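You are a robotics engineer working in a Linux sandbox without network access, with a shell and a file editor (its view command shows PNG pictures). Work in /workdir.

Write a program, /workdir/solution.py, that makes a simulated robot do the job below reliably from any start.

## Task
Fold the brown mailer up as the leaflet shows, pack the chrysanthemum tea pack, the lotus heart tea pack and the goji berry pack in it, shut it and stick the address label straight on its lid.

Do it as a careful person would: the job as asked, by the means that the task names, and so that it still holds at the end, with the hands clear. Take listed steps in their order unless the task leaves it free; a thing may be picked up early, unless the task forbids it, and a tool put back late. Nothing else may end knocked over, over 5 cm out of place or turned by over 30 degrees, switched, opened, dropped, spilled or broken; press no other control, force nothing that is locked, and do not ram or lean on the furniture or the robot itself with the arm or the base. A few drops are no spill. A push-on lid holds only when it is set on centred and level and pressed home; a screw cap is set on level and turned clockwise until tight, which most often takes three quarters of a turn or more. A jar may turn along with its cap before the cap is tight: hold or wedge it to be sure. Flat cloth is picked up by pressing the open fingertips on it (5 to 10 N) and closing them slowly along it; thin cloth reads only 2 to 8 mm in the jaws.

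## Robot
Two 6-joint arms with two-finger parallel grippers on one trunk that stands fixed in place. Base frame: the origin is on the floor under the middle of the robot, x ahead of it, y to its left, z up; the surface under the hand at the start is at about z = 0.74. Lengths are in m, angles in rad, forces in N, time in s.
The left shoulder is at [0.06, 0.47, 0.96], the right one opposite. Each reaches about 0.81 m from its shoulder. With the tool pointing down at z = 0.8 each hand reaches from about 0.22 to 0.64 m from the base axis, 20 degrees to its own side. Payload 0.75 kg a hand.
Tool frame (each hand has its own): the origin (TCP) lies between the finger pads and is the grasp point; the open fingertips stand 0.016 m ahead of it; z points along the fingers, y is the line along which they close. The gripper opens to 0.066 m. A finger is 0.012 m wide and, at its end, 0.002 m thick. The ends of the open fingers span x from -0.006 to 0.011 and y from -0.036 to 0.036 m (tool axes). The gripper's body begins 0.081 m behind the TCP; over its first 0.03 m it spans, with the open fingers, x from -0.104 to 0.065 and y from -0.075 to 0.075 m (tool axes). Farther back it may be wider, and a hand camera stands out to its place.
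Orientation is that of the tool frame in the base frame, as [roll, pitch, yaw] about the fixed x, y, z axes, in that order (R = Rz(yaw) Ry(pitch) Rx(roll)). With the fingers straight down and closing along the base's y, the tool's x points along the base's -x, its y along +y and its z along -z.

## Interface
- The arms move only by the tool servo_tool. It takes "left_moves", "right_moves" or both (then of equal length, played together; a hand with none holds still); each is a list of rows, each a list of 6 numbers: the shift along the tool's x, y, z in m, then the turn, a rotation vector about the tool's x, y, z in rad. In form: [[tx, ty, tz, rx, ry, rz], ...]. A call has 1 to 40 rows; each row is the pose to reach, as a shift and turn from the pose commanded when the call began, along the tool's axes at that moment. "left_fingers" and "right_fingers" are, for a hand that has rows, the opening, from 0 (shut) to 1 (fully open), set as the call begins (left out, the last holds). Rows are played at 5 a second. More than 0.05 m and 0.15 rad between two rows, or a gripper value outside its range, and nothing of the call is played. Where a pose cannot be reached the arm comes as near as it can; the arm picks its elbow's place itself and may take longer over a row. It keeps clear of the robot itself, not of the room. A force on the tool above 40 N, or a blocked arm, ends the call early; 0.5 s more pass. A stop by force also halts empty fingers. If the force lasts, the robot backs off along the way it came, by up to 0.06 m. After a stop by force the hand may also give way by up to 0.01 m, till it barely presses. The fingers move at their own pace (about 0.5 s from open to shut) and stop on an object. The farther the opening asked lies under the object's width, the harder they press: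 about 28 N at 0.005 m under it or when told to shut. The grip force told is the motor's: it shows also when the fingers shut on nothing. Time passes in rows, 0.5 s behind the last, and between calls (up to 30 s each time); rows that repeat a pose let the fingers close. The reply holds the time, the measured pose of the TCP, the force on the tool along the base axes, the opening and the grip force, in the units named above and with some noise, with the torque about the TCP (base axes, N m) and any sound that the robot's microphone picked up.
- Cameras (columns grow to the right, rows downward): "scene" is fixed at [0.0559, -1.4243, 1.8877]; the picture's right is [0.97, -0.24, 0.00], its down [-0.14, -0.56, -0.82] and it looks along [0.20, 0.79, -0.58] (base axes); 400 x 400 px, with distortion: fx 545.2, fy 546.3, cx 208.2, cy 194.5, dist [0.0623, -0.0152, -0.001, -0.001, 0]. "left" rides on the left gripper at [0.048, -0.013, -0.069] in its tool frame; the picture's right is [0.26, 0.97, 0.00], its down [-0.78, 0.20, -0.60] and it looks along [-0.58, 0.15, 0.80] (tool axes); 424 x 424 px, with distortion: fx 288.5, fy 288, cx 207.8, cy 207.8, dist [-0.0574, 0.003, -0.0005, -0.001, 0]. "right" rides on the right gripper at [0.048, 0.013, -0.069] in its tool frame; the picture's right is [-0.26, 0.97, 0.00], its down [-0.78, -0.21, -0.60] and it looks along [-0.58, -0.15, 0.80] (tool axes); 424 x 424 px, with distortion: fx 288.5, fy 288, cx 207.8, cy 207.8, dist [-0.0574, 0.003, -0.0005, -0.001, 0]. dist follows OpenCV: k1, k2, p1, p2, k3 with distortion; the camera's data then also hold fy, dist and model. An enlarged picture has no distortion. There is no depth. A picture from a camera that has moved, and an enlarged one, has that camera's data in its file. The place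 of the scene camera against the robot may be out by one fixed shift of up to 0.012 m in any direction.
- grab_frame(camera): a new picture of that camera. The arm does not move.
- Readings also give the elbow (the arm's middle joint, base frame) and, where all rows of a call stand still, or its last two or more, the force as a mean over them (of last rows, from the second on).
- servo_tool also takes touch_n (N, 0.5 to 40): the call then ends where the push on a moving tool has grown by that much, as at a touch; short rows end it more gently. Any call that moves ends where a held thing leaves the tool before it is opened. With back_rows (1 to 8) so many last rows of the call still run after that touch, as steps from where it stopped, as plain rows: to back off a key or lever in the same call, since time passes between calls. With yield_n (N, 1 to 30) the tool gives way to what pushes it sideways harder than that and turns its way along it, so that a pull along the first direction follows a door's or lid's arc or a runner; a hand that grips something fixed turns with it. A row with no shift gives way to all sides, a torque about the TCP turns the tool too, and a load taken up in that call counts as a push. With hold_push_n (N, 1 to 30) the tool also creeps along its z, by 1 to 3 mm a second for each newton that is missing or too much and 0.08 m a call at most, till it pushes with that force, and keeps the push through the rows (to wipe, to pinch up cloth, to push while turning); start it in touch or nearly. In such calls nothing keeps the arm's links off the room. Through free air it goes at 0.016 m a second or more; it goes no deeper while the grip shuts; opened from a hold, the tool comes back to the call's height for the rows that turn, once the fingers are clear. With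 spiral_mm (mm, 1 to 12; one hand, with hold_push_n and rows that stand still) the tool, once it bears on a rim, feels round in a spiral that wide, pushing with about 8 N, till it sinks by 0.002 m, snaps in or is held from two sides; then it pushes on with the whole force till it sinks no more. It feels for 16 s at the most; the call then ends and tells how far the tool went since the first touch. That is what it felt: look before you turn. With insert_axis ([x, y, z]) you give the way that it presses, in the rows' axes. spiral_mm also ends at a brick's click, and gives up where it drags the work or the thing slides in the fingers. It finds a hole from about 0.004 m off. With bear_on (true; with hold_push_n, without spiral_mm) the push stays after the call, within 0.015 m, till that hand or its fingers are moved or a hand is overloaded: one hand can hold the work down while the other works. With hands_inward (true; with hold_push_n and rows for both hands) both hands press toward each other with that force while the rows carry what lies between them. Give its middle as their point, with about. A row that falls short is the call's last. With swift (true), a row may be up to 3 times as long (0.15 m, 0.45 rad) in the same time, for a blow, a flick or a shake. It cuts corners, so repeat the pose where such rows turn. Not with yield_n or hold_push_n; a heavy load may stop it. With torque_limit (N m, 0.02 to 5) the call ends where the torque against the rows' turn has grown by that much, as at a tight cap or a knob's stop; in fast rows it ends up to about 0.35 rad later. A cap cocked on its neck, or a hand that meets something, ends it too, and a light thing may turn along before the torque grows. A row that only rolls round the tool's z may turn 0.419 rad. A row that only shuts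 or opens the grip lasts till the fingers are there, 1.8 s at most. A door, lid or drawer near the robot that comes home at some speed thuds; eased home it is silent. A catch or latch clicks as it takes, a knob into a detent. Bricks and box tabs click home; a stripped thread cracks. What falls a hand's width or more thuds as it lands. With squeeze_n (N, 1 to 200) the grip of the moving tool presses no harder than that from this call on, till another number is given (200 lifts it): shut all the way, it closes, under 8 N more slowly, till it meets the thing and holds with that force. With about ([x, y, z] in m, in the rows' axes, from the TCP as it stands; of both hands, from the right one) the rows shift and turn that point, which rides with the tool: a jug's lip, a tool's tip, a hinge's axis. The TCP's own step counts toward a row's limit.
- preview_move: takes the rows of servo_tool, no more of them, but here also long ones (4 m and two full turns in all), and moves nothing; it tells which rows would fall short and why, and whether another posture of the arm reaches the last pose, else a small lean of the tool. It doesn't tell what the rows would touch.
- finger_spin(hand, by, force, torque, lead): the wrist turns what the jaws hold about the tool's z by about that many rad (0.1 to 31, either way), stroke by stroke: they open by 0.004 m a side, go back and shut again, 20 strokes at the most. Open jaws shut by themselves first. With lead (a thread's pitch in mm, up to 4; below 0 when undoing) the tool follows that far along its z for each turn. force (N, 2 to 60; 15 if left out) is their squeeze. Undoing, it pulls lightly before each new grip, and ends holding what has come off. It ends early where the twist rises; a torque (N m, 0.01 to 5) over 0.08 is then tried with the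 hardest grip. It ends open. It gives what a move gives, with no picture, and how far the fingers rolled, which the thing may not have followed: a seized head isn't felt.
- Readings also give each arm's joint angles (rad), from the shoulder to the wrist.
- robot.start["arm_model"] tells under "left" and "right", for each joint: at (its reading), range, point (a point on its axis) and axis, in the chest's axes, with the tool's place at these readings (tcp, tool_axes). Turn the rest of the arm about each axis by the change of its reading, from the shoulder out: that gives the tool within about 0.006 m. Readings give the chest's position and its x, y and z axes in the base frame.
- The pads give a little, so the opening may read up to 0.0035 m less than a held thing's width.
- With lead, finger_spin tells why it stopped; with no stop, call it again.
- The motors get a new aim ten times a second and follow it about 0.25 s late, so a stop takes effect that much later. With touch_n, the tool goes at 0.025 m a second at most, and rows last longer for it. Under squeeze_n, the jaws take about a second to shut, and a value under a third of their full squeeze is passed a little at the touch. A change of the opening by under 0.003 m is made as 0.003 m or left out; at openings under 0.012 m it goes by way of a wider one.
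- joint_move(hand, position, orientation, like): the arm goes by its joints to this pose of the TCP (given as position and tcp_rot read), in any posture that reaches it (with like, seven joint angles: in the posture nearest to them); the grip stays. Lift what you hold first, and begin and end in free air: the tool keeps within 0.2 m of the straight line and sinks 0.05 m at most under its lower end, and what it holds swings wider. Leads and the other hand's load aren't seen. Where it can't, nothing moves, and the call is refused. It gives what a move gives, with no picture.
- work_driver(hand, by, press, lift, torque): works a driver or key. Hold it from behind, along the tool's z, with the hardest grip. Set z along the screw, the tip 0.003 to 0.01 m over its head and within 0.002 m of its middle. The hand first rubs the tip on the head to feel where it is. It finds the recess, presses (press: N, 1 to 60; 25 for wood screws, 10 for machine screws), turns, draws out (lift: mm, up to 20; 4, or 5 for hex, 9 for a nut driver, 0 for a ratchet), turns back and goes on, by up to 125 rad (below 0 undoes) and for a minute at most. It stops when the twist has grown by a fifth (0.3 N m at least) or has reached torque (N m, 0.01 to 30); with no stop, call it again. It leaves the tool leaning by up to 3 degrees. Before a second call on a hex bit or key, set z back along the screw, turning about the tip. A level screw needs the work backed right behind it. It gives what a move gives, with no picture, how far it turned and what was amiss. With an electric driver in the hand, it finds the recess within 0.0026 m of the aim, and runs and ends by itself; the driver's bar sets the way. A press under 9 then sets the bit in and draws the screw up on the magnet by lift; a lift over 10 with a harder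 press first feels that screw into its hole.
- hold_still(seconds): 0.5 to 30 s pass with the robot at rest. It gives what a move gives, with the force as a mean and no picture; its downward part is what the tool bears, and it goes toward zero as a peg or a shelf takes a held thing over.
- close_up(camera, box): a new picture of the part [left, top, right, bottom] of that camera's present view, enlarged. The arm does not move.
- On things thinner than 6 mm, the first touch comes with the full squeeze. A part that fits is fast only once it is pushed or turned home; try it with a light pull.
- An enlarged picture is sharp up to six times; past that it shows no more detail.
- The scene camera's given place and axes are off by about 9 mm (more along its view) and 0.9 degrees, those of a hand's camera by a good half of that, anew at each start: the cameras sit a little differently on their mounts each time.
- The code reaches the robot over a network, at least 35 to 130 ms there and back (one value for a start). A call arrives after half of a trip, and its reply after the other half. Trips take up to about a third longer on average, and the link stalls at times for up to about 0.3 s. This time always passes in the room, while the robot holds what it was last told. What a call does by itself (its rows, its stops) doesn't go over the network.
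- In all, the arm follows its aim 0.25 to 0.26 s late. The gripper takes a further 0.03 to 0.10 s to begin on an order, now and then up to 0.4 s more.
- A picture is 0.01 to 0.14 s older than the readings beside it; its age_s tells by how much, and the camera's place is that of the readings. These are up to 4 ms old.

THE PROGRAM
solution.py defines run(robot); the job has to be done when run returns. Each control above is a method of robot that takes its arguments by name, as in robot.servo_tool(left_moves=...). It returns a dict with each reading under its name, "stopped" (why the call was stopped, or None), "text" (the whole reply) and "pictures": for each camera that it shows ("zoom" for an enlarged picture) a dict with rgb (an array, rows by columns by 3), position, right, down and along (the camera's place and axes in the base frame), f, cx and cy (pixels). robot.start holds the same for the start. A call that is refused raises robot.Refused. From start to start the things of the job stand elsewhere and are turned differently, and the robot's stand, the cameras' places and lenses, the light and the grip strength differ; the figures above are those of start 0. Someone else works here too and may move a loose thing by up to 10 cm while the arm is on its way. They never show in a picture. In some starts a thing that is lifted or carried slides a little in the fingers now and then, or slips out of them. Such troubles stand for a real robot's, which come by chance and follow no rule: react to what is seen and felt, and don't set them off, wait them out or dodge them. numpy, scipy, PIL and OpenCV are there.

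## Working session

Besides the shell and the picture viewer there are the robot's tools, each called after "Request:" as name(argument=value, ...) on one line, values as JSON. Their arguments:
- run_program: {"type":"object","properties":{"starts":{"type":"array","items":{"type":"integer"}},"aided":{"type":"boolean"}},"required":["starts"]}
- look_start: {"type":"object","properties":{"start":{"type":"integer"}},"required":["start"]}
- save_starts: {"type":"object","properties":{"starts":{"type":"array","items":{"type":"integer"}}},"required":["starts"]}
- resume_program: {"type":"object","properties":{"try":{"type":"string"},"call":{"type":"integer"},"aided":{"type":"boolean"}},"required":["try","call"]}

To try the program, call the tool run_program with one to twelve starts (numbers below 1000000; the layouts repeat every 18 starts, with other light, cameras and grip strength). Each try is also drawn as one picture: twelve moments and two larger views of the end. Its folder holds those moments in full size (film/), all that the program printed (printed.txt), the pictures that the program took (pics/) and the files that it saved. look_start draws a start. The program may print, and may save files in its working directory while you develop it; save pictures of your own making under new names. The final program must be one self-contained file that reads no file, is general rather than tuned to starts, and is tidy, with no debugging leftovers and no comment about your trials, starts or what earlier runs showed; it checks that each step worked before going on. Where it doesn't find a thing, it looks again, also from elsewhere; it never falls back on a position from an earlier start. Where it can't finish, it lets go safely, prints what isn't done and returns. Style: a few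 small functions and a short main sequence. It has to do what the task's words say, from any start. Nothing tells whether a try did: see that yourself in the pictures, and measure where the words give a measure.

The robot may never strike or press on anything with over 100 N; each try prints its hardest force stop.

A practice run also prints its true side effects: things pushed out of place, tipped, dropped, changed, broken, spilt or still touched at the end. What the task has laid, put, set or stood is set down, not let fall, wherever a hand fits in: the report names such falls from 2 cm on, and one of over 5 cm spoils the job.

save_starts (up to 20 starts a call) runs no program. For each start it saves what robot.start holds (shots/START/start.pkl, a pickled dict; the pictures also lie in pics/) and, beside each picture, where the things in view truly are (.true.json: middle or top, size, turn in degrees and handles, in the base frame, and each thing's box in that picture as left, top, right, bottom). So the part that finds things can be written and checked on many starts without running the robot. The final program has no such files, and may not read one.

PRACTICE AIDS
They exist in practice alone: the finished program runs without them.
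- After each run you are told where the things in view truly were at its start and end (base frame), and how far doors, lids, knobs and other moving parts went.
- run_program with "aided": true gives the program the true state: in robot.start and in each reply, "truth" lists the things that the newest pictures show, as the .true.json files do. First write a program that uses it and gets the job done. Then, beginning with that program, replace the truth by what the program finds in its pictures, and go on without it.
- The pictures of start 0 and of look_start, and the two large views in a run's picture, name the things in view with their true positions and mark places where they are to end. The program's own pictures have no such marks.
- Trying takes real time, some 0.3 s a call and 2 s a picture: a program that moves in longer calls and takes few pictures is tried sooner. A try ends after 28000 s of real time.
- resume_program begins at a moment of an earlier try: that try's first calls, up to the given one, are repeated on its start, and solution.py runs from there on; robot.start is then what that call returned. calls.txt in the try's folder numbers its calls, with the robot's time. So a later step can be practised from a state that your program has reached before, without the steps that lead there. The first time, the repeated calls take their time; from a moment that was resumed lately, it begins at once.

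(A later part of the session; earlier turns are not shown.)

Request:
run_program(starts=[324,325,326,327,328,329,330,331,332,333,334,335], aided=true)

```text
start 324: the program ran to its end; ended at 1084 s after 641 calls; force stops 0; side effects: none; picture: runs/102_start324/film.png
truly, at the start (base frame, m): brown mailer middle [0.306, -0.049, 0.741], turned -76.0 degrees; chrysanthemum tea pack middle [0.338, 0.32, 0.756], turned -82.0 degrees; brown mailer inside top [0.309, -0.048, 0.743], turned -76.0 degrees; lotus heart tea pack middle [0.426, 0.327, 0.756], turned -89.0 degrees; goji berry pack middle [0.514, 0.334, 0.756], turned -83.0 degrees; address label middle [0.323, -0.41, 0.815], turned -99.0 degrees; tea board middle [0.426, 0.327, 0.744], turned -85.0 degrees; brown mailer back wall middle [0.394, -0.026, 0.741], turned to -0.0 degrees (shut 90.0, open 0.0); brown mailer right outer wall middle [0.338, -0.176, 0.741], turned to 0.0 degrees (shut 90.0, open 0.0); brown mailer right back ear middle [0.423, -0.144, 0.741], turned to 0.0 degrees (shut 90.0, open 0.0); brown mailer left back ear middle [0.363, 0.091, 0.741], turned to 0.0 degrees (shut 90.0, open 0.0); brown mailer left lid wing middle [0.454, 0.104, 0.741], turned to 0.0 degrees (shut 90.0, open 0.0); brown mailer right wall top middle [0.347, -0.21, 0.741], turned to -0.0 degrees (shut 90.0, open 0.0); brown mailer front wall middle [0.217, -0.072, 0.741], turned to 0.0 degrees (shut 90.0, open 0.0); brown mailer left inner wall middle [0.255, 0.147, 0.742], turned to -0.0 degrees (shut 90.0, open 0.0); brown mailer right front ear middle [0.248, -0.189, 0.741], turned to -0.0 degrees (shut 90.0, open 0.0)
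truly, at the end (base frame, m): address label middle [0.321, -0.018, 0.806], turned -85.0 degrees; brown mailer left wall top middle [0.309, 0.097, 0.806], turned to 90.8 degrees (shut 90.0, open 0.0); brown mailer right wall top middle [0.325, -0.093, 0.806], turned to 90.8 degrees (shut 90.0, open 0.0); brown mailer left outer wall middle [0.309, 0.1, 0.774], turned to 89.6 degrees (shut 90.0, open 0.0); brown mailer left lid wing middle [0.311, 0.088, 0.78], turned to 91.4 degrees (shut 90.0, open 0.0); brown mailer left inner wall middle [0.309, 0.093, 0.774], turned to 88.5 degrees (shut 90.0, open 0.0); brown mailer right lid wing middle [0.325, -0.085, 0.78], turned to 90.3 degrees (shut 90.0, open 0.0); brown mailer right outer wall middle [0.325, -0.096, 0.774], turned to 89.6 degrees (shut 90.0, open 0.0); brown mailer right inner wall middle [0.324, -0.089, 0.774], turned to 88.5 degrees (shut 90.0, open 0.0); brown mailer lid middle [0.317, 0.002, 0.804], turned to 91.5 degrees (shut 90.0, open 0.0); brown mailer front wall middle [0.258, -0.003, 0.774], turned to 89.4 degrees (shut 90.0, open 0.0); brown mailer tuck flap middle [0.261, -0.003, 0.773], turned to 88.1 degrees (shut 90.0, open 0.0); brown mailer back wall middle [0.375, 0.007, 0.774], turned to 90.8 degrees (shut 90.0, open 0.0); tea board middle [0.426, 0.327, 0.744], turned -85.0 degrees; label feeder middle [0.363, -0.416, 0.777], turned -99.0 degrees
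truly, parts that move: brown mailer back wall turns from 90 (shut) to 0 (open) degrees: -0 at the start, -0 to 155.1 on the way, 90.8 at the end; brown mailer right outer wall turns from 90 (shut) to 0 (open) degrees: 0 at the start, 0 to 90.4 on the way, 89.6 at the end; brown mailer right back ear turns from 90 (shut) to 0 (open) degrees: 0 at the start, -50.4 to 161.5 on the way, 89.5 at the end; brown mailer left back ear turns from 90 (shut) to 0 (open) degrees: 0 at the start, -50.4 to 160.7 on the way, 89.5 at the end; brown mailer left lid wing turns from 90 (shut) to 0 (open) degrees: 0 at the start, -0.1 to 157.4 on the way, 91.4 at the end; brown mailer right wall top turns from 90 (shut) to 0 (open) degrees: -0 at the start, -0.1 to 99.2 on the way, 90.8 at the end; brown mailer front wall turns from 90 (shut) to 0 (open) degrees: 0 at the start, 0 to 146.9 on the way, 89.4 at the end; brown mailer left inner wall turns from 90 (shut) to 0 (open) degrees: -0 at the start, -0 to 110.2 on the way, 88.5 at the end

start 325: the program ran to its end; ended at 1147 s after 656 calls; force stops 0; side effects: none; picture: runs/102_start325/film.png
truly, at the start (base frame, m): brown mailer middle [0.359, 0.017, 0.741], turned -120.0 degrees; chrysanthemum tea pack middle [0.442, 0.427, 0.756], turned -132.0 degrees; brown mailer inside top [0.362, 0.015, 0.743], turned -120.0 degrees; lotus heart tea pack middle [0.504, 0.364, 0.756], turned -139.0 degrees; goji berry pack middle [0.566, 0.302, 0.756], turned -133.0 degrees; address label middle [0.42, -0.42, 0.815], turned -81.0 degrees; brown mailer right outer wall middle [0.294, -0.097, 0.741], turned to 0.0 degrees (shut 90.0, open 0.0); brown mailer right back ear middle [0.377, -0.133, 0.741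], turned to 0.0 degrees (shut 90.0, open 0.0); brown mailer back wall middle [0.438, -0.029, 0.741], turned to -0.0 degrees (shut 90.0, open 0.0); brown mailer right wall top middle [0.276, -0.128, 0.741], turned to -0.0 degrees (shut 90.0, open 0.0); tea board middle [0.504, 0.364, 0.744], turned -135.0 degrees; brown mailer right front ear middle [0.22, -0.044, 0.741], turned to -0.0 degrees (shut 90.0, open 0.0); brown mailer right inner wall middle [0.258, -0.159, 0.741], turned to -0.0 degrees (shut 90.0, open 0.0); brown mailer front wall middle [0.279, 0.062, 0.741], turned to 0.0 degrees (shut 90.0, open 0.0); brown mailer left inner wall middle [0.459, 0.192, 0.742], turned to -0.0 degrees (shut 90.0, open 0.0); brown mailer right lid wing middle [0.461, -0.17, 0.741], turned to 0.0 degrees (shut 90.0, open 0.0)
truly, at the end (base frame, m): address label middle [0.318, -0.03, 0.806], turned -88.0 degrees; brown mailer left wall top middle [0.315, 0.082, 0.806], turned to 91.3 degrees (shut 90.0, open 0.0); brown mailer right wall top middle [0.323, -0.108, 0.806], turned to 92.4 degrees (shut 90.0, open 0.0); brown mailer left lid wing middle [0.316, 0.074, 0.78], turned to 89.8 degrees (shut 90.0, open 0.0); brown mailer left outer wall middle [0.315, 0.086, 0.774], turned to 89.6 degrees (shut 90.0, open 0.0); brown mailer left inner wall middle [0.315, 0.078, 0.774], turned to 88.1 degrees (shut 90.0, open 0.0); brown mailer right outer wall middle [0.323, -0.111, 0.774], turned to 89.6 degrees (shut 90.0, open 0.0); brown mailer right lid wing middle [0.323, -0.099, 0.78], turned to 92.5 degrees (shut 90.0, open 0.0); brown mailer right inner wall middle [0.323, -0.104, 0.774], turned to 86.9 degrees (shut 90.0, open 0.0); brown mailer lid middle [0.32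, -0.013, 0.804], turned to 91.4 degrees (shut 90.0, open 0.0); brown mailer front wall middle [0.26, -0.015, 0.774], turned to 89.4 degrees (shut 90.0, open 0.0); brown mailer tuck flap middle [0.263, -0.015, 0.773], turned to 88.2 degrees (shut 90.0, open 0.0); brown mailer back wall middle [0.377, -0.01, 0.774], turned to 90.9 degrees (shut 90.0, open 0.0); label feeder middle [0.46, -0.409, 0.777], turned -82.0 degrees; tea board middle [0.504, 0.364, 0.744], turned -135.0 degrees
truly, parts that move: brown mailer right outer wall turns from 90 (shut) to 0 (open) degrees: 0 at the start, 0 to 90.4 on the way, 89.6 at the end; brown mailer right back ear turns from 90 (shut) to 0 (open) degrees: 0 at the start, -44.1 to 162.4 on the way, 89.5 at the end; brown mailer back wall turns from 90 (shut) to 0 (open) degrees: -0 at the start, -0 to 152.8 on the way, 90.9 at the end; brown mailer right wall top turns from 90 (shut) to 0 (open) degrees: -0 at the start, -0.1 to 99.5 on the way, 92.4 at the end; brown mailer right front ear turns from 90 (shut) to 0 (open) degrees: -0 at the start, -24 to 154.5 on the way, 89.5 at the end; brown mailer right inner wall turns from 90 (shut) to 0 (open) degrees: -0 at the start, -0 to 109.5 on the way, 86.9 at the end; brown mailer front wall turns from 90 (shut) to 0 (open) degrees: 0 at the start, 0 to 145.2 on the way, 89.4 at the end; brown mailer left inner wall turns from 90 (shut) to 0 (open) degrees: -0 at the start, -0 to 109.1 on the way, 88.1 at the end

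start 326: the program ran to its end; ended at 1048 s after 626 calls; force stops 0; side effects: none; picture: runs/102_start326/film.png
truly, at the start (base frame, m): brown mailer middle [0.311, -0.026, 0.741], turned -106.0 degrees; chrysanthemum tea pack middle [0.526, 0.383, 0.756], turned 103.0 degrees; brown mailer inside top [0.315, -0.027, 0.743], turned -106.0 degrees; lotus heart tea pack middle [0.44, 0.367, 0.756], turned 96.0 degrees; goji berry pack middle [0.353, 0.352, 0.756], turned 102.0 degrees; address label middle [0.331, -0.409, 0.815], turned -109.0 degrees; brown mailer right outer wall middle [0.276, -0.152, 0.741], turned to 0.0 degrees (shut 90.0, open 0.0); brown mailer front wall middle [0.223, -0.001, 0.741], turned to 0.0 degrees (shut 90.0, open 0.0); brown mailer right front ear middle [0.192, -0.118, 0.741], turned to -0.0 degrees (shut 90.0, open 0.0); brown mailer back wall middle [0.4, -0.05, 0.741], turned to -0.0 degrees (shut 90.0, open 0.0); brown mailer right wall top middle [0.267, -0.186, 0.741], turned to -0.0 degrees (shut 90.0, open 0.0); brown mailer right back ear middle [0.366, -0.167, 0.741], turned to 0.0 degrees (shut 90.0, open 0.0); brown mailer right inner wall middle [0.257, -0.22, 0.741], turned to -0.0 degrees (shut 90.0, open 0.0); brown mailer left outer wall middle [0.346, 0.101, 0.741], turned to 0.0 degrees (shut 90.0, open 0.0); tea board middle [0.44, 0.367, 0.744], turned 100.0 degrees; brown mailer left front ear middle [0.257, 0.115, 0.741], turned to -0.0 degrees (shut 90.0, open 0.0)
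truly, at the end (base frame, m): address label middle [0.321, -0.031, 0.806], turned -89.0 degrees; brown mailer left wall top middle [0.317, 0.083, 0.806], turned to 90.7 degrees (shut 90.0, open 0.0); brown mailer right wall top middle [0.319, -0.107, 0.806], turned to 92.2 degrees (shut 90.0, open 0.0); brown mailer left lid wing middle [0.318, 0.074, 0.78], turned to 90.6 degrees (shut 90.0, open 0.0); brown mailer left outer wall middle [0.317, 0.086, 0.774], turned to 89.6 degrees (shut 90.0, open 0.0); brown mailer right outer wall middle [0.319, -0.111, 0.774], turned to 89.6 degrees (shut 90.0, open 0.0); brown mailer right lid wing middle [0.32, -0.098, 0.78], turned to 91.9 degrees (shut 90.0, open 0.0); brown mailer left inner wall middle [0.317, 0.079, 0.774], turned to 88.6 degrees (shut 90.0, open 0.0); brown mailer right inner wall middle [0.319, -0.104, 0.774], turned to 87.2 degrees (shut 90.0, open 0.0); brown mailer lid middle [0.318, -0.012, 0.804], turned to 91.4 degrees (shut 90.0, open 0.0); brown mailer front wall middle [0.258, -0.013, 0.774], turned to 89.4 degrees (shut 90.0, open 0.0); brown mailer tuck flap middle [0.262, -0.013, 0.773], turned to 88.1 degrees (shut 90.0, open 0.0); brown mailer back wall middle [0.376, -0.012, 0.774], turned to 90.9 degrees (shut 90.0, open 0.0); label feeder middle [0.372, -0.418, 0.777], turned -109.0 degrees; tea board middle [0.44, 0.367, 0.744], turned 100.0 degrees
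truly, parts that move: brown mailer right outer wall turns from 90 (shut) to 0 (open) degrees: 0 at the start, 0 to 90.4 on the way, 89.6 at the end; brown mailer front wall turns from 90 (shut) to 0 (open) degrees: 0 at the start, 0 to 147 on the way, 89.4 at the end; brown mailer right front ear turns from 90 (shut) to 0 (open) degrees: -0 at the start, -27.9 to 155.2 on the way, 89.5 at the end; brown mailer back wall turns from 90 (shut) to 0 (open) degrees: -0 at the start, -0 to 154.4 on the way, 90.9 at the end; brown mailer right wall top turns from 90 (shut) to 0 (open) degrees: -0 at the start, -0.1 to 99.1 on the way, 92.2 at the end; brown mailer right back ear turns from 90 (shut) to 0 (open) degrees: 0 at the start, -48.4 to 165.3 on the way, 90 at the end; brown mailer right inner wall turns from 90 (shut) to 0 (open) degrees: -0 at the start, -0 to 109.2 on the way, 87.2 at the end; brown mailer left outer wall turns from 90 (shut) to 0 (open) degrees: 0 at the start, -0.2 to 90.4 on the way, 89.6 at the end

start 327: the program ran to its end; ended at 1069 s after 631 calls; force stops 0; side effects: none; picture: runs/102_start327/film.png
truly, at the start (base frame, m): brown mailer middle [0.328, -0.001, 0.741], turned -94.0 degrees; chrysanthemum tea pack middle [0.521, 0.203, 0.756], turned -4.0 degrees; brown mailer inside top [0.332, -0.001, 0.743], turned -94.0 degrees; lotus heart tea pack middle [0.532, 0.29, 0.756], turned -11.0 degrees; goji berry pack middle [0.543, 0.378, 0.756], turned -5.0 degrees; address label middle [0.382, -0.39, 0.815], turned -79.0 degrees; brown mailer right outer wall middle [0.32, -0.132, 0.741], turned to 0.0 degrees (shut 90.0, open 0.0); brown mailer right back ear middle [0.41, -0.128, 0.741], turned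 to 0.0 degrees (shut 90.0, open 0.0); brown mailer right wall top middle [0.318, -0.168, 0.741], turned to -0.0 degrees (shut 90.0, open 0.0); brown mailer back wall middle [0.419, -0.007, 0.741], turned to -0.0 degrees (shut 90.0, open 0.0); brown mailer right front ear middle [0.23, -0.117, 0.741], turned to -0.0 degrees (shut 90.0, open 0.0); brown mailer right inner wall middle [0.316, -0.203, 0.741], turned to -0.0 degrees (shut 90.0, open 0.0); brown mailer front wall middle [0.237, 0.005, 0.741], turned to 0.0 degrees (shut 90.0, open 0.0); brown mailer left inner wall middle [0.34, 0.201, 0.742], turned to -0.0 degrees (shut 90.0, open 0.0); brown mailer right lid wing middle [0.503, -0.123, 0.741], turned to 0.0 degrees (shut 90.0, open 0.0); brown mailer left wall top middle [0.338, 0.165, 0.742], turned to -0.0 degrees (shut 90.0, open 0.0)
truly, at the end (base frame, m): address label middle [0.315, -0.023, 0.806], turned -88.0 degrees; brown mailer left wall top middle [0.308, 0.091, 0.806], turned to 91.6 degrees (shut 90.0, open 0.0); brown mailer right wall top middle [0.316, -0.099, 0.806], turned to 92.1 degrees (shut 90.0, open 0.0); brown mailer left outer wall middle [0.308, 0.094, 0.774], turned to 89.6 degrees (shut 90.0, open 0.0); brown mailer left lid wing middle [0.31, 0.082, 0.78], turned to 90.9 degrees (shut 90.0, open 0.0); brown mailer left inner wall middle [0.308, 0.087, 0.774], turned to 87.8 degrees (shut 90.0, open 0.0); brown mailer right lid wing middle [0.317, -0.091, 0.78], turned to 91.3 degrees (shut 90.0, open 0.0); brown mailer right outer wall middle [0.316, -0.103, 0.774], turned to 89.6 degrees (shut 90.0, open 0.0); brown mailer right inner wall middle [0.316, -0.096, 0.774], turned to 87.3 degrees (shut 90.0, open 0.0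); brown mailer lid middle [0.313, -0.004, 0.804], turned to 91.4 degrees (shut 90.0, open 0.0); brown mailer front wall middle [0.253, -0.007, 0.774], turned to 89.4 degrees (shut 90.0, open 0.0); brown mailer tuck flap middle [0.256, -0.007, 0.773], turned to 88.2 degrees (shut 90.0, open 0.0); brown mailer back wall middle [0.371, -0.002, 0.774], turned to 90.9 degrees (shut 90.0, open 0.0); label feeder middle [0.422, -0.38, 0.777], turned -80.0 degrees; tea board middle [0.532, 0.29, 0.744], turned -7.0 degrees
truly, parts that move: brown mailer right outer wall turns from 90 (shut) to 0 (open) degrees: 0 at the start, 0 to 90.4 on the way, 89.6 at the end; brown mailer right back ear turns from 90 (shut) to 0 (open) degrees: 0 at the start, -55.2 to 161.6 on the way, 89.5 at the end; brown mailer right wall top turns from 90 (shut) to 0 (open) degrees: -0 at the start, -0.1 to 99.2 on the way, 92.1 at the end; brown mailer back wall turns from 90 (shut) to 0 (open) degrees: -0 at the start, -0 to 156.6 on the way, 90.9 at the end; brown mailer right front ear turns from 90 (shut) to 0 (open) degrees: -0 at the start, -26.7 to 155.5 on the way, 89.5 at the end; brown mailer right inner wall turns from 90 (shut) to 0 (open) degrees: -0 at the start, -0 to 109.7 on the way, 87.3 at the end; brown mailer front wall turns from 90 (shut) to 0 (open) degrees: 0 at the start, 0 to 146.2 on the way, 89.4 at the end; brown mailer left inner wall turns from 90 (shut) to 0 (open) degrees: -0 at the start, -0 to 108.9 on the way, 87.8 at the end

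start 328: the program ran to its end; ended at 1068 s after 630 calls; force stops 0; side effects: none; picture: runs/102_start328/film.png
truly, at the start (base frame, m): brown mailer middle [0.327, 0.01, 0.741], turned -65.0 degrees; chrysanthemum tea pack middle [0.428, 0.374, 0.756], turned -33.0 degrees; brown mailer inside top [0.331, 0.011, 0.743], turned -65.0 degrees; lotus heart tea pack middle [0.48, 0.445, 0.756], turned -40.0 degrees; goji berry pack middle [0.532, 0.516, 0.756], turned -34.0 degrees; address label middle [0.311, -0.344, 0.815], turned -85.0 degrees; brown mailer right outer wall middle [0.384, -0.109, 0.741], turned to 0.0 degrees (shut 90.0, open 0.0); brown mailer right wall top middle [0.399, -0.141, 0.741], turned to -0.0 degrees (shut 90.0, open 0.0); brown mailer right front ear middle [0.298, -0.138, 0.741], turned to -0.0 degrees (shut 90.0, open 0.0); brown mailer front wall middle [0.245, -0.029, 0.741], turned to 0.0 degrees (shut 90.0, open 0.0); brown mailer right back ear middle [0.461, -0.061, 0.741], turned to 0.0 degrees (shut 90.0, open 0.0); brown mailer back wall middle [0.41, 0.049, 0.741], turned to -0.0 degrees (shut 90.0, open 0.0); brown mailer right inner wall middle [0.414, -0.173, 0.741], turned to -0.0 degrees (shut 90.0, open 0.0); tea board middle [0.48, 0.445, 0.744], turned -36.0 degrees; brown mailer right lid wing middle [0.539, -0.012, 0.741], turned to 0.0 degrees (shut 90.0, open 0.0); brown mailer left outer wall middle [0.271, 0.128, 0.741], turned to 0.0 degrees (shut 90.0, open 0.0)
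truly, at the end (base frame, m): address label middle [0.327, -0.022, 0.806], turned -88.0 degrees; brown mailer left wall top middle [0.325, 0.094, 0.806], turned to 90.5 degrees (shut 90.0, open 0.0); brown mailer right wall top middle [0.329, -0.097, 0.806], turned to 92.6 degrees (shut 90.0, open 0.0); brown mailer left lid wing middle [0.326, 0.086, 0.78], turned to 89.3 degrees (shut 90.0, open 0.0); brown mailer left outer wall middle [0.325, 0.097, 0.774], turned to 89.6 degrees (shut 90.0, open 0.0); brown mailer right lid wing middle [0.33, -0.088, 0.78], turned to 91.5 degrees (shut 90.0, open 0.0); brown mailer right outer wall middle [0.329, -0.1, 0.774], turned to 89.6 degrees (shut 90.0, open 0.0); brown mailer left inner wall middle [0.325, 0.09, 0.774], turned to 88.9 degrees (shut 90.0, open 0.0); brown mailer right inner wall middle [0.329, -0.093, 0.774], turned to 86.8 degrees (shut 90.0, open 0.0); brown mailer lid middle [0.327, -0.001, 0.804], turned to 91.5 degrees (shut 90.0, open 0.0); brown mailer front wall middle [0.267, -0.003, 0.774], turned to 89.4 degrees (shut 90.0, open 0.0); brown mailer tuck flap middle [0.271, -0.003, 0.773], turned to 88.1 degrees (shut 90.0, open 0.0); label feeder middle [0.351, -0.339, 0.777], turned -87.0 degrees; brown mailer back wall middle [0.385, 0.0, 0.774], turned to 90.8 degrees (shut 90.0, open 0.0); tea board middle [0.48, 0.445, 0.744], turned -36.0 degrees
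truly, parts that move: brown mailer right outer wall turns from 90 (shut) to 0 (open) degrees: 0 at the start, 0 to 90.4 on the way, 89.6 at the end; brown mailer right wall top turns from 90 (shut) to 0 (open) degrees: -0 at the start, -0.1 to 99.3 on the way, 92.6 at the end; brown mailer right front ear turns from 90 (shut) to 0 (open) degrees: -0 at the start, -26.5 to 155.8 on the way, 89.5 at the end; brown mailer front wall turns from 90 (shut) to 0 (open) degrees: 0 at the start, 0 to 146.1 on the way, 89.4 at the end; brown mailer right back ear turns from 90 (shut) to 0 (open) degrees: 0 at the start, -51.9 to 161.3 on the way, 89.5 at the end; brown mailer back wall turns from 90 (shut) to 0 (open) degrees: -0 at the start, -0 to 155.5 on the way, 90.8 at the end; brown mailer right inner wall turns from 90 (shut) to 0 (open) degrees: -0 at the start, -0 to 108.9 on the way, 86.8 at the end; brown mailer right lid wing turns from 90 (shut) to 0 (open) degrees: 0 at the start, -2.7 to 157.5 on the way, 91.5 at the end

start 329: the program ran to its end; ended at 1065 s after 635 calls; force stops 0; side effects: none; picture: runs/102_start329/film.png
truly, at the start (base frame, m): brown mailer middle [0.277, -0.013, 0.741], turned -90.0 degrees; chrysanthemum tea pack middle [0.4, 0.431, 0.756], turned -137.0 degrees; brown mailer inside top [0.281, -0.013, 0.743], turned -90.0 degrees; lotus heart tea pack middle [0.457, 0.364, 0.756], turned -144.0 degrees; goji berry pack middle [0.514, 0.297, 0.756], turned -138.0 degrees; address label middle [0.308, -0.415, 0.815], turned -121.0 degrees; brown mailer right outer wall middle [0.278, -0.144, 0.741], turned to 0.0 degrees (shut 90.0, open 0.0); brown mailer back wall middle [0.369, -0.012, 0.741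], turned to -0.0 degrees (shut 90.0, open 0.0); brown mailer front wall middle [0.186, -0.013, 0.741], turned to 0.0 degrees (shut 90.0, open 0.0); brown mailer right back ear middle [0.368, -0.134, 0.741], turned to 0.0 degrees (shut 90.0, open 0.0); brown mailer right front ear middle [0.188, -0.134, 0.741], turned to -0.0 degrees (shut 90.0, open 0.0); brown mailer right wall top middle [0.278, -0.18, 0.741], turned to -0.0 degrees (shut 90.0, open 0.0); brown mailer right inner wall middle [0.278, -0.215, 0.741], turned to -0.0 degrees (shut 90.0, open 0.0); brown mailer left outer wall middle [0.277, 0.118, 0.741], turned to 0.0 degrees (shut 90.0, open 0.0); brown mailer left back ear middle [0.367, 0.109, 0.741], turned to 0.0 degrees (shut 90.0, open 0.0); brown mailer lid middle [0.459, -0.012, 0.741], turned to -0.0 degrees (shut 90.0, open 0.0)
truly, at the end (base frame, m): address label middle [0.316, -0.032, 0.806], turned -91.0 degrees; brown mailer right wall top middle [0.314, -0.109, 0.806], turned to 91.6 degrees (shut 90.0, open 0.0); brown mailer left wall top middle [0.318, 0.082, 0.806], turned to 91.2 degrees (shut 90.0, open 0.0); brown mailer right lid wing middle [0.316, -0.1, 0.78], turned to 90.4 degrees (shut 90.0, open 0.0); brown mailer right outer wall middle [0.314, -0.112, 0.774], turned to 89.6 degrees (shut 90.0, open 0.0); brown mailer left lid wing middle [0.319, 0.073, 0.78], turned to 91.0 degrees (shut 90.0, open 0.0); brown mailer left outer wall middle [0.318, 0.085, 0.774], turned to 89.6 degrees (shut 90.0, open 0.0); brown mailer right inner wall middle [0.314, -0.105, 0.774], turned to 87.8 degrees (shut 90.0, open 0.0); brown mailer left inner wall middle [0.318, 0.078, 0.774], turned to 88.1 degrees (shut 90.0, open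 0.0); brown mailer lid middle [0.317, -0.014, 0.804], turned to 91.4 degrees (shut 90.0, open 0.0); brown mailer front wall middle [0.257, -0.012, 0.774], turned to 89.4 degrees (shut 90.0, open 0.0); brown mailer tuck flap middle [0.26, -0.012, 0.773], turned to 88.2 degrees (shut 90.0, open 0.0); brown mailer back wall middle [0.375, -0.015, 0.774], turned to 90.9 degrees (shut 90.0, open 0.0); label feeder middle [0.346, -0.43, 0.777], turned -119.0 degrees; tea board middle [0.457, 0.364, 0.744], turned -140.0 degrees
truly, parts that move: brown mailer right outer wall turns from 90 (shut) to 0 (open) degrees: 0 at the start, 0 to 90.4 on the way, 89.6 at the end; brown mailer back wall turns from 90 (shut) to 0 (open) degrees: -0 at the start, -0 to 152.3 on the way, 90.9 at the end; brown mailer front wall turns from 90 (shut) to 0 (open) degrees: 0 at the start, 0 to 146.3 on the way, 89.4 at the end; brown mailer right back ear turns from 90 (shut) to 0 (open) degrees: 0 at the start, -41.3 to 165.1 on the way, 89.5 at the end; brown mailer right front ear turns from 90 (shut) to 0 (open) degrees: -0 at the start, -27.2 to 154.9 on the way, 89.5 at the end; brown mailer right wall top turns from 90 (shut) to 0 (open) degrees: -0 at the start, -0.3 to 99.2 on the way, 91.6 at the end; brown mailer right inner wall turns from 90 (shut) to 0 (open) degrees: -0 at the start, -0.2 to 109.6 on the way, 87.8 at the end; brown mailer left outer wall turns from 90 (shut) to 0 (open) degrees: 0 at the start, -0.2 to 90.4 on the way, 89.6 at the end

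start 330: the program ran to its end; ended at 1162 s after 673 calls; force stops 0; side effects: none; picture: runs/102_start330/film.png
truly, at the start (base frame, m): brown mailer middle [0.312, 0.101, 0.741], turned -96.0 degrees; chrysanthemum tea pack middle [0.397, 0.464, 0.756], turned -88.0 degrees; brown mailer inside top [0.316, 0.1, 0.743], turned -96.0 degrees; lotus heart tea pack middle [0.485, 0.462, 0.756], turned -95.0 degrees; goji berry pack middle [0.573, 0.46, 0.756], turned -89.0 degrees; address label middle [0.339, -0.233, 0.815], turned -108.0 degrees; brown mailer right outer wall middle [0.299, -0.03, 0.741], turned to 0.0 degrees (shut 90.0, open 0.0); brown mailer right front ear middle [0.21, -0.011, 0.741], turned to -0.0 degrees (shut 90.0, open 0.0); brown mailer front wall middle [0.221, 0.11, 0.741], turned to 0.0 degrees (shut 90.0, open 0.0); brown mailer right wall top middle [0.295, -0.065, 0.741], turned to -0.0 degrees (shut 90.0, open 0.0); brown mailer right back ear middle [0.389, -0.029, 0.741], turned to 0.0 degrees (shut 90.0, open 0.0); brown mailer back wall middle [0.403, 0.091, 0.741], turned to -0.0 degrees (shut 90.0, open 0.0); brown mailer right inner wall middle [0.292, -0.101, 0.741], turned to -0.0 degrees (shut 90.0, open 0.0); brown mailer left outer wall middle [0.325, 0.231, 0.741], turned to 0.0 degrees (shut 90.0, open 0.0); brown mailer left front ear middle [0.234, 0.23, 0.741], turned to -0.0 degrees (shut 90.0, open 0.0); brown mailer right lid wing middle [0.482, -0.028, 0.741], turned to 0.0 degrees (shut 90.0, open 0.0)
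truly, at the end (base frame, m): address label middle [0.307, 0.061, 0.806], turned -90.0 degrees; brown mailer left wall top middle [0.307, 0.176, 0.806], turned to 91.6 degrees (shut 90.0, open 0.0); brown mailer right wall top middle [0.306, -0.014, 0.806], turned to 91.7 degrees (shut 90.0, open 0.0); brown mailer left lid wing middle [0.307, 0.168, 0.78], turned to 90.8 degrees (shut 90.0, open 0.0); brown mailer left outer wall middle [0.307, 0.18, 0.774], turned to 89.6 degrees (shut 90.0, open 0.0); brown mailer left inner wall middle [0.306, 0.172, 0.774], turned to 87.8 degrees (shut 90.0, open 0.0); brown mailer right lid wing middle [0.306, -0.006, 0.78], turned to 90.1 degrees (shut 90.0, open 0.0); brown mailer right outer wall middle [0.306, -0.017, 0.774], turned to 89.6 degrees (shut 90.0, open 0.0); brown mailer right inner wall middle [0.306, -0.01, 0.774], turned to 87.7 degrees (shut 90.0, open 0.0); brown mailer lid middle [0.306, 0.081, 0.804], turned to 91.3 degrees (shut 90.0, open 0.0); brown mailer front wall middle [0.247, 0.081, 0.774], turned to 89.3 degrees (shut 90.0, open 0.0); brown mailer tuck flap middle [0.25, 0.081, 0.773], turned to 88.3 degrees (shut 90.0, open 0.0); brown mailer back wall middle [0.364, 0.081, 0.774], turned to 91.0 degrees (shut 90.0, open 0.0); label feeder middle [0.381, -0.241, 0.777], turned -107.0 degrees; tea board middle [0.485, 0.462, 0.744], turned -91.0 degrees
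truly, parts that move: brown mailer right outer wall turns from 90 (shut) to 0 (open) degrees: 0 at the start, 0 to 90.4 on the way, 89.6 at the end; brown mailer right front ear turns from 90 (shut) to 0 (open) degrees: -0 at the start, -18.2 to 154.1 on the way, 89.5 at the end; brown mailer front wall turns from 90 (shut) to 0 (open) degrees: 0 at the start, 0 to 143.2 on the way, 89.3 at the end; brown mailer right wall top turns from 90 (shut) to 0 (open) degrees: -0 at the start, -0.1 to 99.1 on the way, 91.7 at the end; brown mailer right back ear turns from 90 (shut) to 0 (open) degrees: 0 at the start, -38.3 to 163.6 on the way, 89.7 at the end; brown mailer back wall turns from 90 (shut) to 0 (open) degrees: -0 at the start, -0 to 150.9 on the way, 91 at the end; brown mailer right inner wall turns from 90 (shut) to 0 (open) degrees: -0 at the start, -0 to 108.1 on the way, 87.7 at the end; brown mailer left outer wall turns from 90 (shut) to 0 (open) degrees: 0 at the start, -0.4 to 90.4 on the way, 89.6 at the end

start 331: the program ran to its end; ended at 1063 s after 623 calls; force stops 0; side effects: none; picture: runs/102_start331/film.png
truly, at the start (base frame, m): brown mailer middle [0.302, 0.036, 0.741], turned -68.0 degrees; chrysanthemum tea pack middle [0.364, 0.433, 0.756], turned -93.0 degrees; brown mailer inside top [0.305, 0.038, 0.743], turned -68.0 degrees; lotus heart tea pack middle [0.451, 0.423, 0.756], turned -101.0 degrees; goji berry pack middle [0.538, 0.413, 0.756], turned -94.0 degrees; address label middle [0.371, -0.346, 0.815], turned -102.0 degrees; tea board middle [0.451, 0.423, 0.744], turned -96.0 degrees; brown mailer front wall middle [0.217, 0.002, 0.741], turned to -0.0 degrees (shut 90.0, open 0.0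); brown mailer right outer wall middle [0.35, -0.086, 0.741], turned to 0.0 degrees (shut 90.0, open 0.0); brown mailer right front ear middle [0.263, -0.11, 0.741], turned to -0.0 degrees (shut 90.0, open 0.0); brown mailer right wall top middle [0.363, -0.119, 0.741], turned to -0.0 degrees (shut 90.0, open 0.0); brown mailer back wall middle [0.387, 0.07, 0.741], turned to 0.0 degrees (shut 90.0, open 0.0); brown mailer right back ear middle [0.43, -0.043, 0.741], turned to 0.0 degrees (shut 90.0, open 0.0); brown mailer left lid wing middle [0.429, 0.207, 0.741], turned to 0.0 degrees (shut 90.0, open 0.0); brown mailer right inner wall middle [0.376, -0.152, 0.741], turned to -0.0 degrees (shut 90.0, open 0.0); brown mailer left back ear middle [0.34, 0.182, 0.741], turned to 0.0 degrees (shut 90.0, open 0.0)
truly, at the end (base frame, m): address label middle [0.329, -0.022, 0.806], turned -88.0 degrees; brown mailer left wall top middle [0.324, 0.091, 0.807], turned to 90.1 degrees (shut 90.0, open 0.0); brown mailer right wall top middle [0.33, -0.099, 0.806], turned to 92.2 degrees (shut 90.0, open 0.0); brown mailer left outer wall middle [0.324, 0.095, 0.774], turned to 89.6 degrees (shut 90.0, open 0.0); brown mailer left lid wing middle [0.325, 0.082, 0.78], turned to 91.5 degrees (shut 90.0, open 0.0); brown mailer left inner wall middle [0.324, 0.087, 0.775], turned to 89.3 degrees (shut 90.0, open 0.0); brown mailer right outer wall middle [0.33, -0.102, 0.774], turned to 89.6 degrees (shut 90.0, open 0.0); brown mailer right lid wing middle [0.33, -0.09, 0.78], turned to 92.4 degrees (shut 90.0, open 0.0); brown mailer right inner wall middle [0.329, -0.095, 0.774], turned to 87.2 degrees (shut 90.0, open 0.0); brown mailer lid middle [0.327, -0.004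, 0.804], turned to 91.3 degrees (shut 90.0, open 0.0); brown mailer front wall middle [0.267, -0.006, 0.774], turned to 89.3 degrees (shut 90.0, open 0.0); brown mailer tuck flap middle [0.27, -0.006, 0.773], turned to 88.3 degrees (shut 90.0, open 0.0); brown mailer back wall middle [0.385, -0.002, 0.774], turned to 91.0 degrees (shut 90.0, open 0.0); label feeder middle [0.413, -0.349, 0.777], turned -103.0 degrees; tea board middle [0.451, 0.423, 0.744], turned -97.0 degrees
truly, parts that move: brown mailer front wall turns from 90 (shut) to 0 (open) degrees: -0 at the start, -0 to 146.2 on the way, 89.3 at the end; brown mailer right outer wall turns from 90 (shut) to 0 (open) degrees: 0 at the start, 0 to 90.4 on the way, 89.6 at the end; brown mailer right front ear turns from 90 (shut) to 0 (open) degrees: -0 at the start, -26.9 to 154.1 on the way, 89.5 at the end; brown mailer right wall top turns from 90 (shut) to 0 (open) degrees: -0 at the start, -0.1 to 99.2 on the way, 92.2 at the end; brown mailer back wall turns from 90 (shut) to 0 (open) degrees: 0 at the start, 0 to 154.4 on the way, 91 at the end; brown mailer right back ear turns from 90 (shut) to 0 (open) degrees: 0 at the start, -48.7 to 162.2 on the way, 89.5 at the end; brown mailer left lid wing turns from 90 (shut) to 0 (open) degrees: 0 at the start, -0.1 to 157.5 on the way, 91.5 at the end; brown mailer right inner wall turns from 90 (shut) to 0 (open) degrees: -0 at the start, -0 to 109.2 on the way, 87.2 at the end

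start 332: the program ran to its end; ended at 1102 s after 641 calls; force stops 0; side effects: none; picture: runs/102_start332/film.png
truly, at the start (base frame, m): brown mailer middle [0.319, 0.044, 0.741], turned -71.0 degrees; chrysanthemum tea pack middle [0.597, 0.312, 0.756], turned 80.0 degrees; brown mailer inside top [0.323, 0.045, 0.743], turned -71.0 degrees; lotus heart tea pack middle [0.511, 0.332, 0.756], turned 73.0 degrees; goji berry pack middle [0.426, 0.352, 0.756], turned 79.0 degrees; address label middle [0.387, -0.363, 0.815], turned -96.0 degrees; brown mailer right outer wall middle [0.363, -0.08, 0.741], turned to 0.0 degrees (shut 90.0, open 0.0); brown mailer right wall top middle [0.375, -0.114, 0.741], turned to -0.0 degrees (shut 90.0, open 0.0); brown mailer right front ear middle [0.275, -0.101, 0.741], turned to -0.0 degrees (shut 90.0, open 0.0); brown mailer right back ear middle [0.445, -0.041, 0.741], turned to 0.0 degrees (shut 90.0, open 0.0); brown mailer right inner wall middle [0.387, -0.147, 0.741], turned to -0.0 degrees (shut 90.0, open 0.0); brown mailer front wall middle [0.233, 0.013, 0.741], turned to 0.0 degrees (shut 90.0, open 0.0); brown mailer back wall middle [0.406, 0.074, 0.741], turned to -0.0 degrees (shut 90.0, open 0.0); brown mailer left back ear middle [0.364, 0.188, 0.741], turned to 0.0 degrees (shut 90.0, open 0.0); brown mailer left inner wall middle [0.252, 0.234, 0.742], turned to -0.0 degrees (shut 90.0, open 0.0); brown mailer left lid wing middle [0.454, 0.209, 0.741], turned to 0.0 degrees (shut 90.0, open 0.0)
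truly, at the end (base frame, m): address label middle [0.331, -0.031, 0.806], turned -87.0 degrees; brown mailer left wall top middle [0.322, 0.082, 0.806], turned to 92.2 degrees (shut 90.0, open 0.0); brown mailer right wall top middle [0.33, -0.108, 0.806], turned to 91.6 degrees (shut 90.0, open 0.0); brown mailer left lid wing middle [0.324, 0.074, 0.78], turned to 90.8 degrees (shut 90.0, open 0.0); brown mailer left outer wall middle [0.322, 0.085, 0.774], turned to 89.6 degrees (shut 90.0, open 0.0); brown mailer right lid wing middle [0.33, -0.099, 0.78], turned to 92.1 degrees (shut 90.0, open 0.0); brown mailer right outer wall middle [0.33, -0.111, 0.774], turned to 89.6 degrees (shut 90.0, open 0.0); brown mailer left inner wall middle [0.323, 0.078, 0.774], turned to 87.2 degrees (shut 90.0, open 0.0); brown mailer right inner wall middle [0.33, -0.104, 0.774], turned to 87.7 degrees (shut 90.0, open 0.0); brown mailer lid middle [0.327, -0.013, 0.804], turned to 91.4 degrees (shut 90.0, open 0.0); brown mailer front wall middle [0.267, -0.015, 0.774], turned to 89.4 degrees (shut 90.0, open 0.0); brown mailer tuck flap middle [0.27, -0.015, 0.773], turned to 88.2 degrees (shut 90.0, open 0.0); brown mailer back wall middle [0.384, -0.011, 0.774], turned to 91.0 degrees (shut 90.0, open 0.0); label feeder middle [0.429, -0.363, 0.777], turned -98.0 degrees; tea board middle [0.511, 0.332, 0.744], turned 77.0 degrees
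truly, parts that move: brown mailer right outer wall turns from 90 (shut) to 0 (open) degrees: 0 at the start, 0 to 90.4 on the way, 89.6 at the end; brown mailer right wall top turns from 90 (shut) to 0 (open) degrees: -0 at the start, -0.1 to 99.5 on the way, 91.6 at the end; brown mailer right front ear turns from 90 (shut) to 0 (open) degrees: -0 at the start, -27 to 155.3 on the way, 89.5 at the end; brown mailer right back ear turns from 90 (shut) to 0 (open) degrees: 0 at the start, -53.7 to 162.9 on the way, 89.5 at the end; brown mailer right inner wall turns from 90 (shut) to 0 (open) degrees: -0 at the start, -0 to 109.2 on the way, 87.7 at the end; brown mailer front wall turns from 90 (shut) to 0 (open) degrees: 0 at the start, 0 to 146.2 on the way, 89.4 at the end; brown mailer back wall turns from 90 (shut) to 0 (open) degrees: -0 at the start, -0 to 156.2 on the way, 91 at the end; brown mailer left back ear turns from 90 (shut) to 0 (open) degrees: 0 at the start, -53.7 to 159.5 on the way, 89.5 at the end

start 333: the program ran to its end; ended at 1055 s after 634 calls; force stops 0; side effects: none; picture: runs/102_start333/film.png
truly, at the start (base frame, m): brown mailer middle [0.331, 0.136, 0.741], turned -119.0 degrees; chrysanthemum tea pack middle [0.344, 0.609, 0.756], turned 171.0 degrees; brown mailer inside top [0.334, 0.134, 0.743], turned -119.0 degrees; lotus heart tea pack middle [0.325, 0.523, 0.756], turned 164.0 degrees; goji berry pack middle [0.307, 0.437, 0.756], turned 170.0 degrees; address label middle [0.327, -0.232, 0.815], turned -67.0 degrees; brown mailer right outer wall middle [0.268, 0.021, 0.741], turned to 0.0 degrees (shut 90.0, open 0.0); brown mailer right wall top middle [0.251, -0.011, 0.741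], turned to -0.0 degrees (shut 90.0, open 0.0); brown mailer right back ear middle [0.352, -0.014, 0.741], turned to 0.0 degrees (shut 90.0, open 0.0); brown mailer right inner wall middle [0.234, -0.042, 0.741], turned to -0.0 degrees (shut 90.0, open 0.0); brown mailer back wall middle [0.411, 0.092, 0.741], turned to -0.0 degrees (shut 90.0, open 0.0); brown mailer right lid wing middle [0.437, -0.049, 0.741], turned to 0.0 degrees (shut 90.0, open 0.0); brown mailer front wall middle [0.25, 0.179, 0.741], turned to 0.0 degrees (shut 90.0, open 0.0); tea board middle [0.325, 0.523, 0.744], turned 168.0 degrees; brown mailer lid middle [0.49, 0.049, 0.741], turned to -0.0 degrees (shut 90.0, open 0.0); label feeder middle [0.364, -0.216, 0.777], turned -67.0 degrees
truly, at the end (base frame, m): address label middle [0.313, 0.086, 0.806], turned -87.0 degrees; brown mailer left wall top middle [0.304, 0.201, 0.807], turned to 90.2 degrees (shut 90.0, open 0.0); brown mailer right wall top middle [0.315, 0.011, 0.806], turned to 91.9 degrees (shut 90.0, open 0.0); brown mailer left outer wall middle [0.303, 0.205, 0.774], turned to 89.6 degrees (shut 90.0, open 0.0); brown mailer left lid wing middle [0.305, 0.193, 0.78], turned to 90.8 degrees (shut 90.0, open 0.0); brown mailer left inner wall middle [0.304, 0.197, 0.774], turned to 89.1 degrees (shut 90.0, open 0.0); brown mailer right lid wing middle [0.315, 0.02, 0.78], turned to 91.8 degrees (shut 90.0, open 0.0); brown mailer right outer wall middle [0.315, 0.008, 0.774], turned to 89.6 degrees (shut 90.0, open 0.0); brown mailer right inner wall middle [0.314, 0.015, 0.774], turned to 87.5 degrees (shut 90.0, open 0.0); brown mailer lid middle [0.31, 0.106, 0.804], turned to 91.5 degrees (shut 90.0, open 0.0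); brown mailer front wall middle [0.25, 0.103, 0.774], turned to 89.4 degrees (shut 90.0, open 0.0); brown mailer tuck flap middle [0.253, 0.103, 0.773], turned to 88.1 degrees (shut 90.0, open 0.0); label feeder middle [0.364, -0.216, 0.777], turned -67.0 degrees; brown mailer back wall middle [0.368, 0.11, 0.774], turned to 90.8 degrees (shut 90.0, open 0.0); tea board middle [0.325, 0.523, 0.744], turned 168.0 degrees
truly, parts that move: brown mailer right outer wall turns from 90 (shut) to 0 (open) degrees: 0 at the start, 0 to 90.4 on the way, 89.6 at the end; brown mailer right wall top turns from 90 (shut) to 0 (open) degrees: -0 at the start, -0.1 to 99.4 on the way, 91.9 at the end; brown mailer right back ear turns from 90 (shut) to 0 (open) degrees: 0 at the start, -49.5 to 162.1 on the way, 89.5 at the end; brown mailer right inner wall turns from 90 (shut) to 0 (open) degrees: -0 at the start, -0 to 109.7 on the way, 87.5 at the end; brown mailer back wall turns from 90 (shut) to 0 (open) degrees: -0 at the start, -0 to 154.6 on the way, 90.8 at the end; brown mailer right lid wing turns from 90 (shut) to 0 (open) degrees: 0 at the start, -2.7 to 157.9 on the way, 91.8 at the end; brown mailer front wall turns from 90 (shut) to 0 (open) degrees: 0 at the start, 0 to 146 on the way, 89.4 at the end; brown mailer lid turns from 90 (shut) to 0 (open) degrees: -0 at the start, -3.6 to 91.5 on the way, 91.5 at the end

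start 334: the program ran to its end; ended at 1066 s after 615 calls; force stops 0; side effects: none; picture: runs/102_start334/film.png
truly, at the start (base frame, m): brown mailer middle [0.288, 0.102, 0.741], turned -101.0 degrees; chrysanthemum tea pack middle [0.497, 0.476, 0.756], turned 108.0 degrees; brown mailer inside top [0.292, 0.101, 0.743], turned -101.0 degrees; lotus heart tea pack middle [0.411, 0.454, 0.756], turned 101.0 degrees; goji berry pack middle [0.326, 0.432, 0.756], turned 107.0 degrees; address label middle [0.33, -0.31, 0.815], turned -97.0 degrees; brown mailer right outer wall middle [0.264, -0.027, 0.741], turned to 0.0 degrees (shut 90.0, open 0.0); brown mailer right wall top middle [0.258, -0.062, 0.741], turned to -0.0 degrees (shut 90.0, open 0.0); brown mailer right back ear middle [0.355, -0.034, 0.741], turned to 0.0 degrees (shut 90.0, open 0.0); brown mailer right front ear middle [0.177, -0.001, 0.741], turned to -0.0 degrees (shut 90.0, open 0.0); brown mailer right inner wall middle [0.251, -0.097, 0.741], turned to -0.0 degrees (shut 90.0, open 0.0); brown mailer back wall middle [0.378, 0.085, 0.741], turned to -0.0 degrees (shut 90.0, open 0.0); brown mailer front wall middle [0.199, 0.118, 0.741], turned to -0.0 degrees (shut 90.0, open 0.0); brown mailer right lid wing middle [0.447, -0.041, 0.741], turned to 0.0 degrees (shut 90.0, open 0.0); brown mailer lid middle [0.467, 0.068, 0.741], turned to -0.0 degrees (shut 90.0, open 0.0); brown mailer left outer wall middle [0.312, 0.23, 0.741], turned to 0.0 degrees (shut 90.0, open 0.0)
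truly, at the end (base frame, m): address label middle [0.313, -0.02, 0.806], turned -88.0 degrees; brown mailer left wall top middle [0.305, 0.095, 0.806], turned to 91.1 degrees (shut 90.0, open 0.0); brown mailer right wall top middle [0.314, -0.095, 0.806], turned to 92.6 degrees (shut 90.0, open 0.0); brown mailer left outer wall middle [0.305, 0.099, 0.774], turned to 89.6 degrees (shut 90.0, open 0.0); brown mailer left lid wing middle [0.306, 0.087, 0.78], turned to 91.6 degrees (shut 90.0, open 0.0); brown mailer left inner wall middle [0.305, 0.092, 0.774], turned to 88.3 degrees (shut 90.0, open 0.0); brown mailer right lid wing middle [0.315, -0.086, 0.78], turned to 92.1 degrees (shut 90.0, open 0.0); brown mailer right outer wall middle [0.314, -0.098, 0.774], turned to 89.6 degrees (shut 90.0, open 0.0); brown mailer right inner wall middle [0.314, -0.091, 0.774], turned to 86.8 degrees (shut 90.0, open 0.0); brown mailer lid middle [0.31, 0.0, 0.804], turned to 91.5 degrees (shut 90.0, open 0.0); brown mailer front wall middle [0.25, -0.003, 0.774], turned to 89.4 degrees (shut 90.0, open 0.0); brown mailer tuck flap middle [0.253, -0.002, 0.773], turned to 88.1 degrees (shut 90.0, open 0.0); label feeder middle [0.371, -0.314, 0.777], turned -98.0 degrees; brown mailer back wall middle [0.368, 0.003, 0.774], turned to 90.8 degrees (shut 90.0, open 0.0); tea board middle [0.411, 0.454, 0.744], turned 105.0 degrees
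truly, parts that move: brown mailer right outer wall turns from 90 (shut) to 0 (open) degrees: 0 at the start, 0 to 90.4 on the way, 89.6 at the end; brown mailer right wall top turns from 90 (shut) to 0 (open) degrees: -0 at the start, -0.3 to 99.4 on the way, 92.6 at the end; brown mailer right back ear turns from 90 (shut) to 0 (open) degrees: 0 at the start, -54.3 to 163.5 on the way, 89.5 at the end; brown mailer right front ear turns from 90 (shut) to 0 (open) degrees: -0 at the start, -26.5 to 153.6 on the way, 89.5 at the end; brown mailer right inner wall turns from 90 (shut) to 0 (open) degrees: -0 at the start, -0.3 to 109.3 on the way, 86.8 at the end; brown mailer back wall turns from 90 (shut) to 0 (open) degrees: -0 at the start, -0 to 156.1 on the way, 90.8 at the end; brown mailer front wall turns from 90 (shut) to 0 (open) degrees: -0 at the start, -0 to 146 on the way, 89.4 at the end; brown mailer right lid wing turns from 90 (shut) to 0 (open) degrees: 0 at the start, -3 to 158.3 on the way, 92.1 at the end

start 335: the program ran to its end; ended at 1118 s after 648 calls; force stops 0; side effects: none; picture: runs/102_start335/film.png
truly, at the start (base frame, m): brown mailer middle [0.354, -0.093, 0.741], turned -63.0 degrees; chrysanthemum tea pack middle [0.339, 0.283, 0.756], turned -58.0 degrees; brown mailer inside top [0.357, -0.091, 0.743], turned -63.0 degrees; lotus heart tea pack middle [0.416, 0.325, 0.756], turned -65.0 degrees; goji berry pack middle [0.493, 0.367, 0.756], turned -59.0 degrees; address label middle [0.374, -0.466, 0.815], turned -107.0 degrees; tea board middle [0.416, 0.325, 0.744], turned -61.0 degrees; brown mailer front wall middle [0.272, -0.134, 0.741], turned to 0.0 degrees (shut 90.0, open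 0.0); brown mailer right front ear middle [0.327, -0.242, 0.741], turned to -0.0 degrees (shut 90.0, open 0.0); brown mailer right outer wall middle [0.412, -0.21, 0.741], turned to 0.0 degrees (shut 90.0, open 0.0); brown mailer left lid wing middle [0.467, 0.088, 0.741], turned to 0.0 degrees (shut 90.0, open 0.0); brown mailer right wall top middle [0.428, -0.242, 0.741], turned to -0.0 degrees (shut 90.0, open 0.0); brown mailer back wall middle [0.436, -0.052, 0.741], turned to -0.0 degrees (shut 90.0, open 0.0); brown mailer left back ear middle [0.38, 0.056, 0.741], turned to 0.0 degrees (shut 90.0, open 0.0); brown mailer left front ear middle [0.219, -0.025, 0.741], turned to -0.0 degrees (shut 90.0, open 0.0); brown mailer right back ear middle [0.489, -0.161, 0.741], turned to 0.0 degrees (shut 90.0, open 0.0)
truly, at the end (base frame, m): address label middle [0.303, -0.015, 0.806], turned -81.0 degrees; brown mailer left wall top middle [0.287, 0.098, 0.806], turned to 91.5 degrees (shut 90.0, open 0.0); brown mailer right wall top middle [0.314, -0.09, 0.806], turned to 91.2 degrees (shut 90.0, open 0.0); brown mailer left outer wall middle [0.286, 0.101, 0.774], turned to 89.6 degrees (shut 90.0, open 0.0); brown mailer left lid wing middle [0.289, 0.09, 0.78], turned to 90.9 degrees (shut 90.0, open 0.0); brown mailer left inner wall middle [0.287, 0.094, 0.774], turned to 87.9 degrees (shut 90.0, open 0.0); brown mailer right lid wing middle [0.314, -0.082, 0.78], turned to 90.9 degrees (shut 90.0, open 0.0); brown mailer right outer wall middle [0.315, -0.094, 0.774], turned to 89.6 degrees (shut 90.0, open 0.0); brown mailer right inner wall middle [0.314, -0.087, 0.774], turned to 88.2 degrees (shut 90.0, open 0.0); brown mailer lid middle [0.301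, 0.004, 0.804], turned to 91.3 degrees (shut 90.0, open 0.0); brown mailer front wall middle [0.242, -0.005, 0.774], turned to 89.3 degrees (shut 90.0, open 0.0); brown mailer tuck flap middle [0.245, -0.004, 0.773], turned to 88.3 degrees (shut 90.0, open 0.0); brown mailer back wall middle [0.358, 0.012, 0.774], turned to 91.0 degrees (shut 90.0, open 0.0); tea board middle [0.416, 0.325, 0.744], turned -61.0 degrees; label feeder middle [0.411, -0.481, 0.777], turned -104.0 degrees
truly, parts that move: brown mailer front wall turns from 90 (shut) to 0 (open) degrees: 0 at the start, 0 to 144.9 on the way, 89.3 at the end; brown mailer right front ear turns from 90 (shut) to 0 (open) degrees: -0 at the start, -23.2 to 154.4 on the way, 89.5 at the end; brown mailer right outer wall turns from 90 (shut) to 0 (open) degrees: 0 at the start, 0 to 90.4 on the way, 89.6 at the end; brown mailer left lid wing turns from 90 (shut) to 0 (open) degrees: 0 at the start, -0.1 to 156.9 on the way, 90.9 at the end; brown mailer right wall top turns from 90 (shut) to 0 (open) degrees: -0 at the start, -0.2 to 99.3 on the way, 91.2 at the end; brown mailer back wall turns from 90 (shut) to 0 (open) degrees: -0 at the start, -0 to 155.3 on the way, 91 at the end; brown mailer left back ear turns from 90 (shut) to 0 (open) degrees: 0 at the start, -51.2 to 158.9 on the way, 89.5 at the end; brown mailer left front ear turns from 90 (shut) to 0 (open) degrees: -0 at the start, -23.2 to 156.2 on the way, 89.5 at the end
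```

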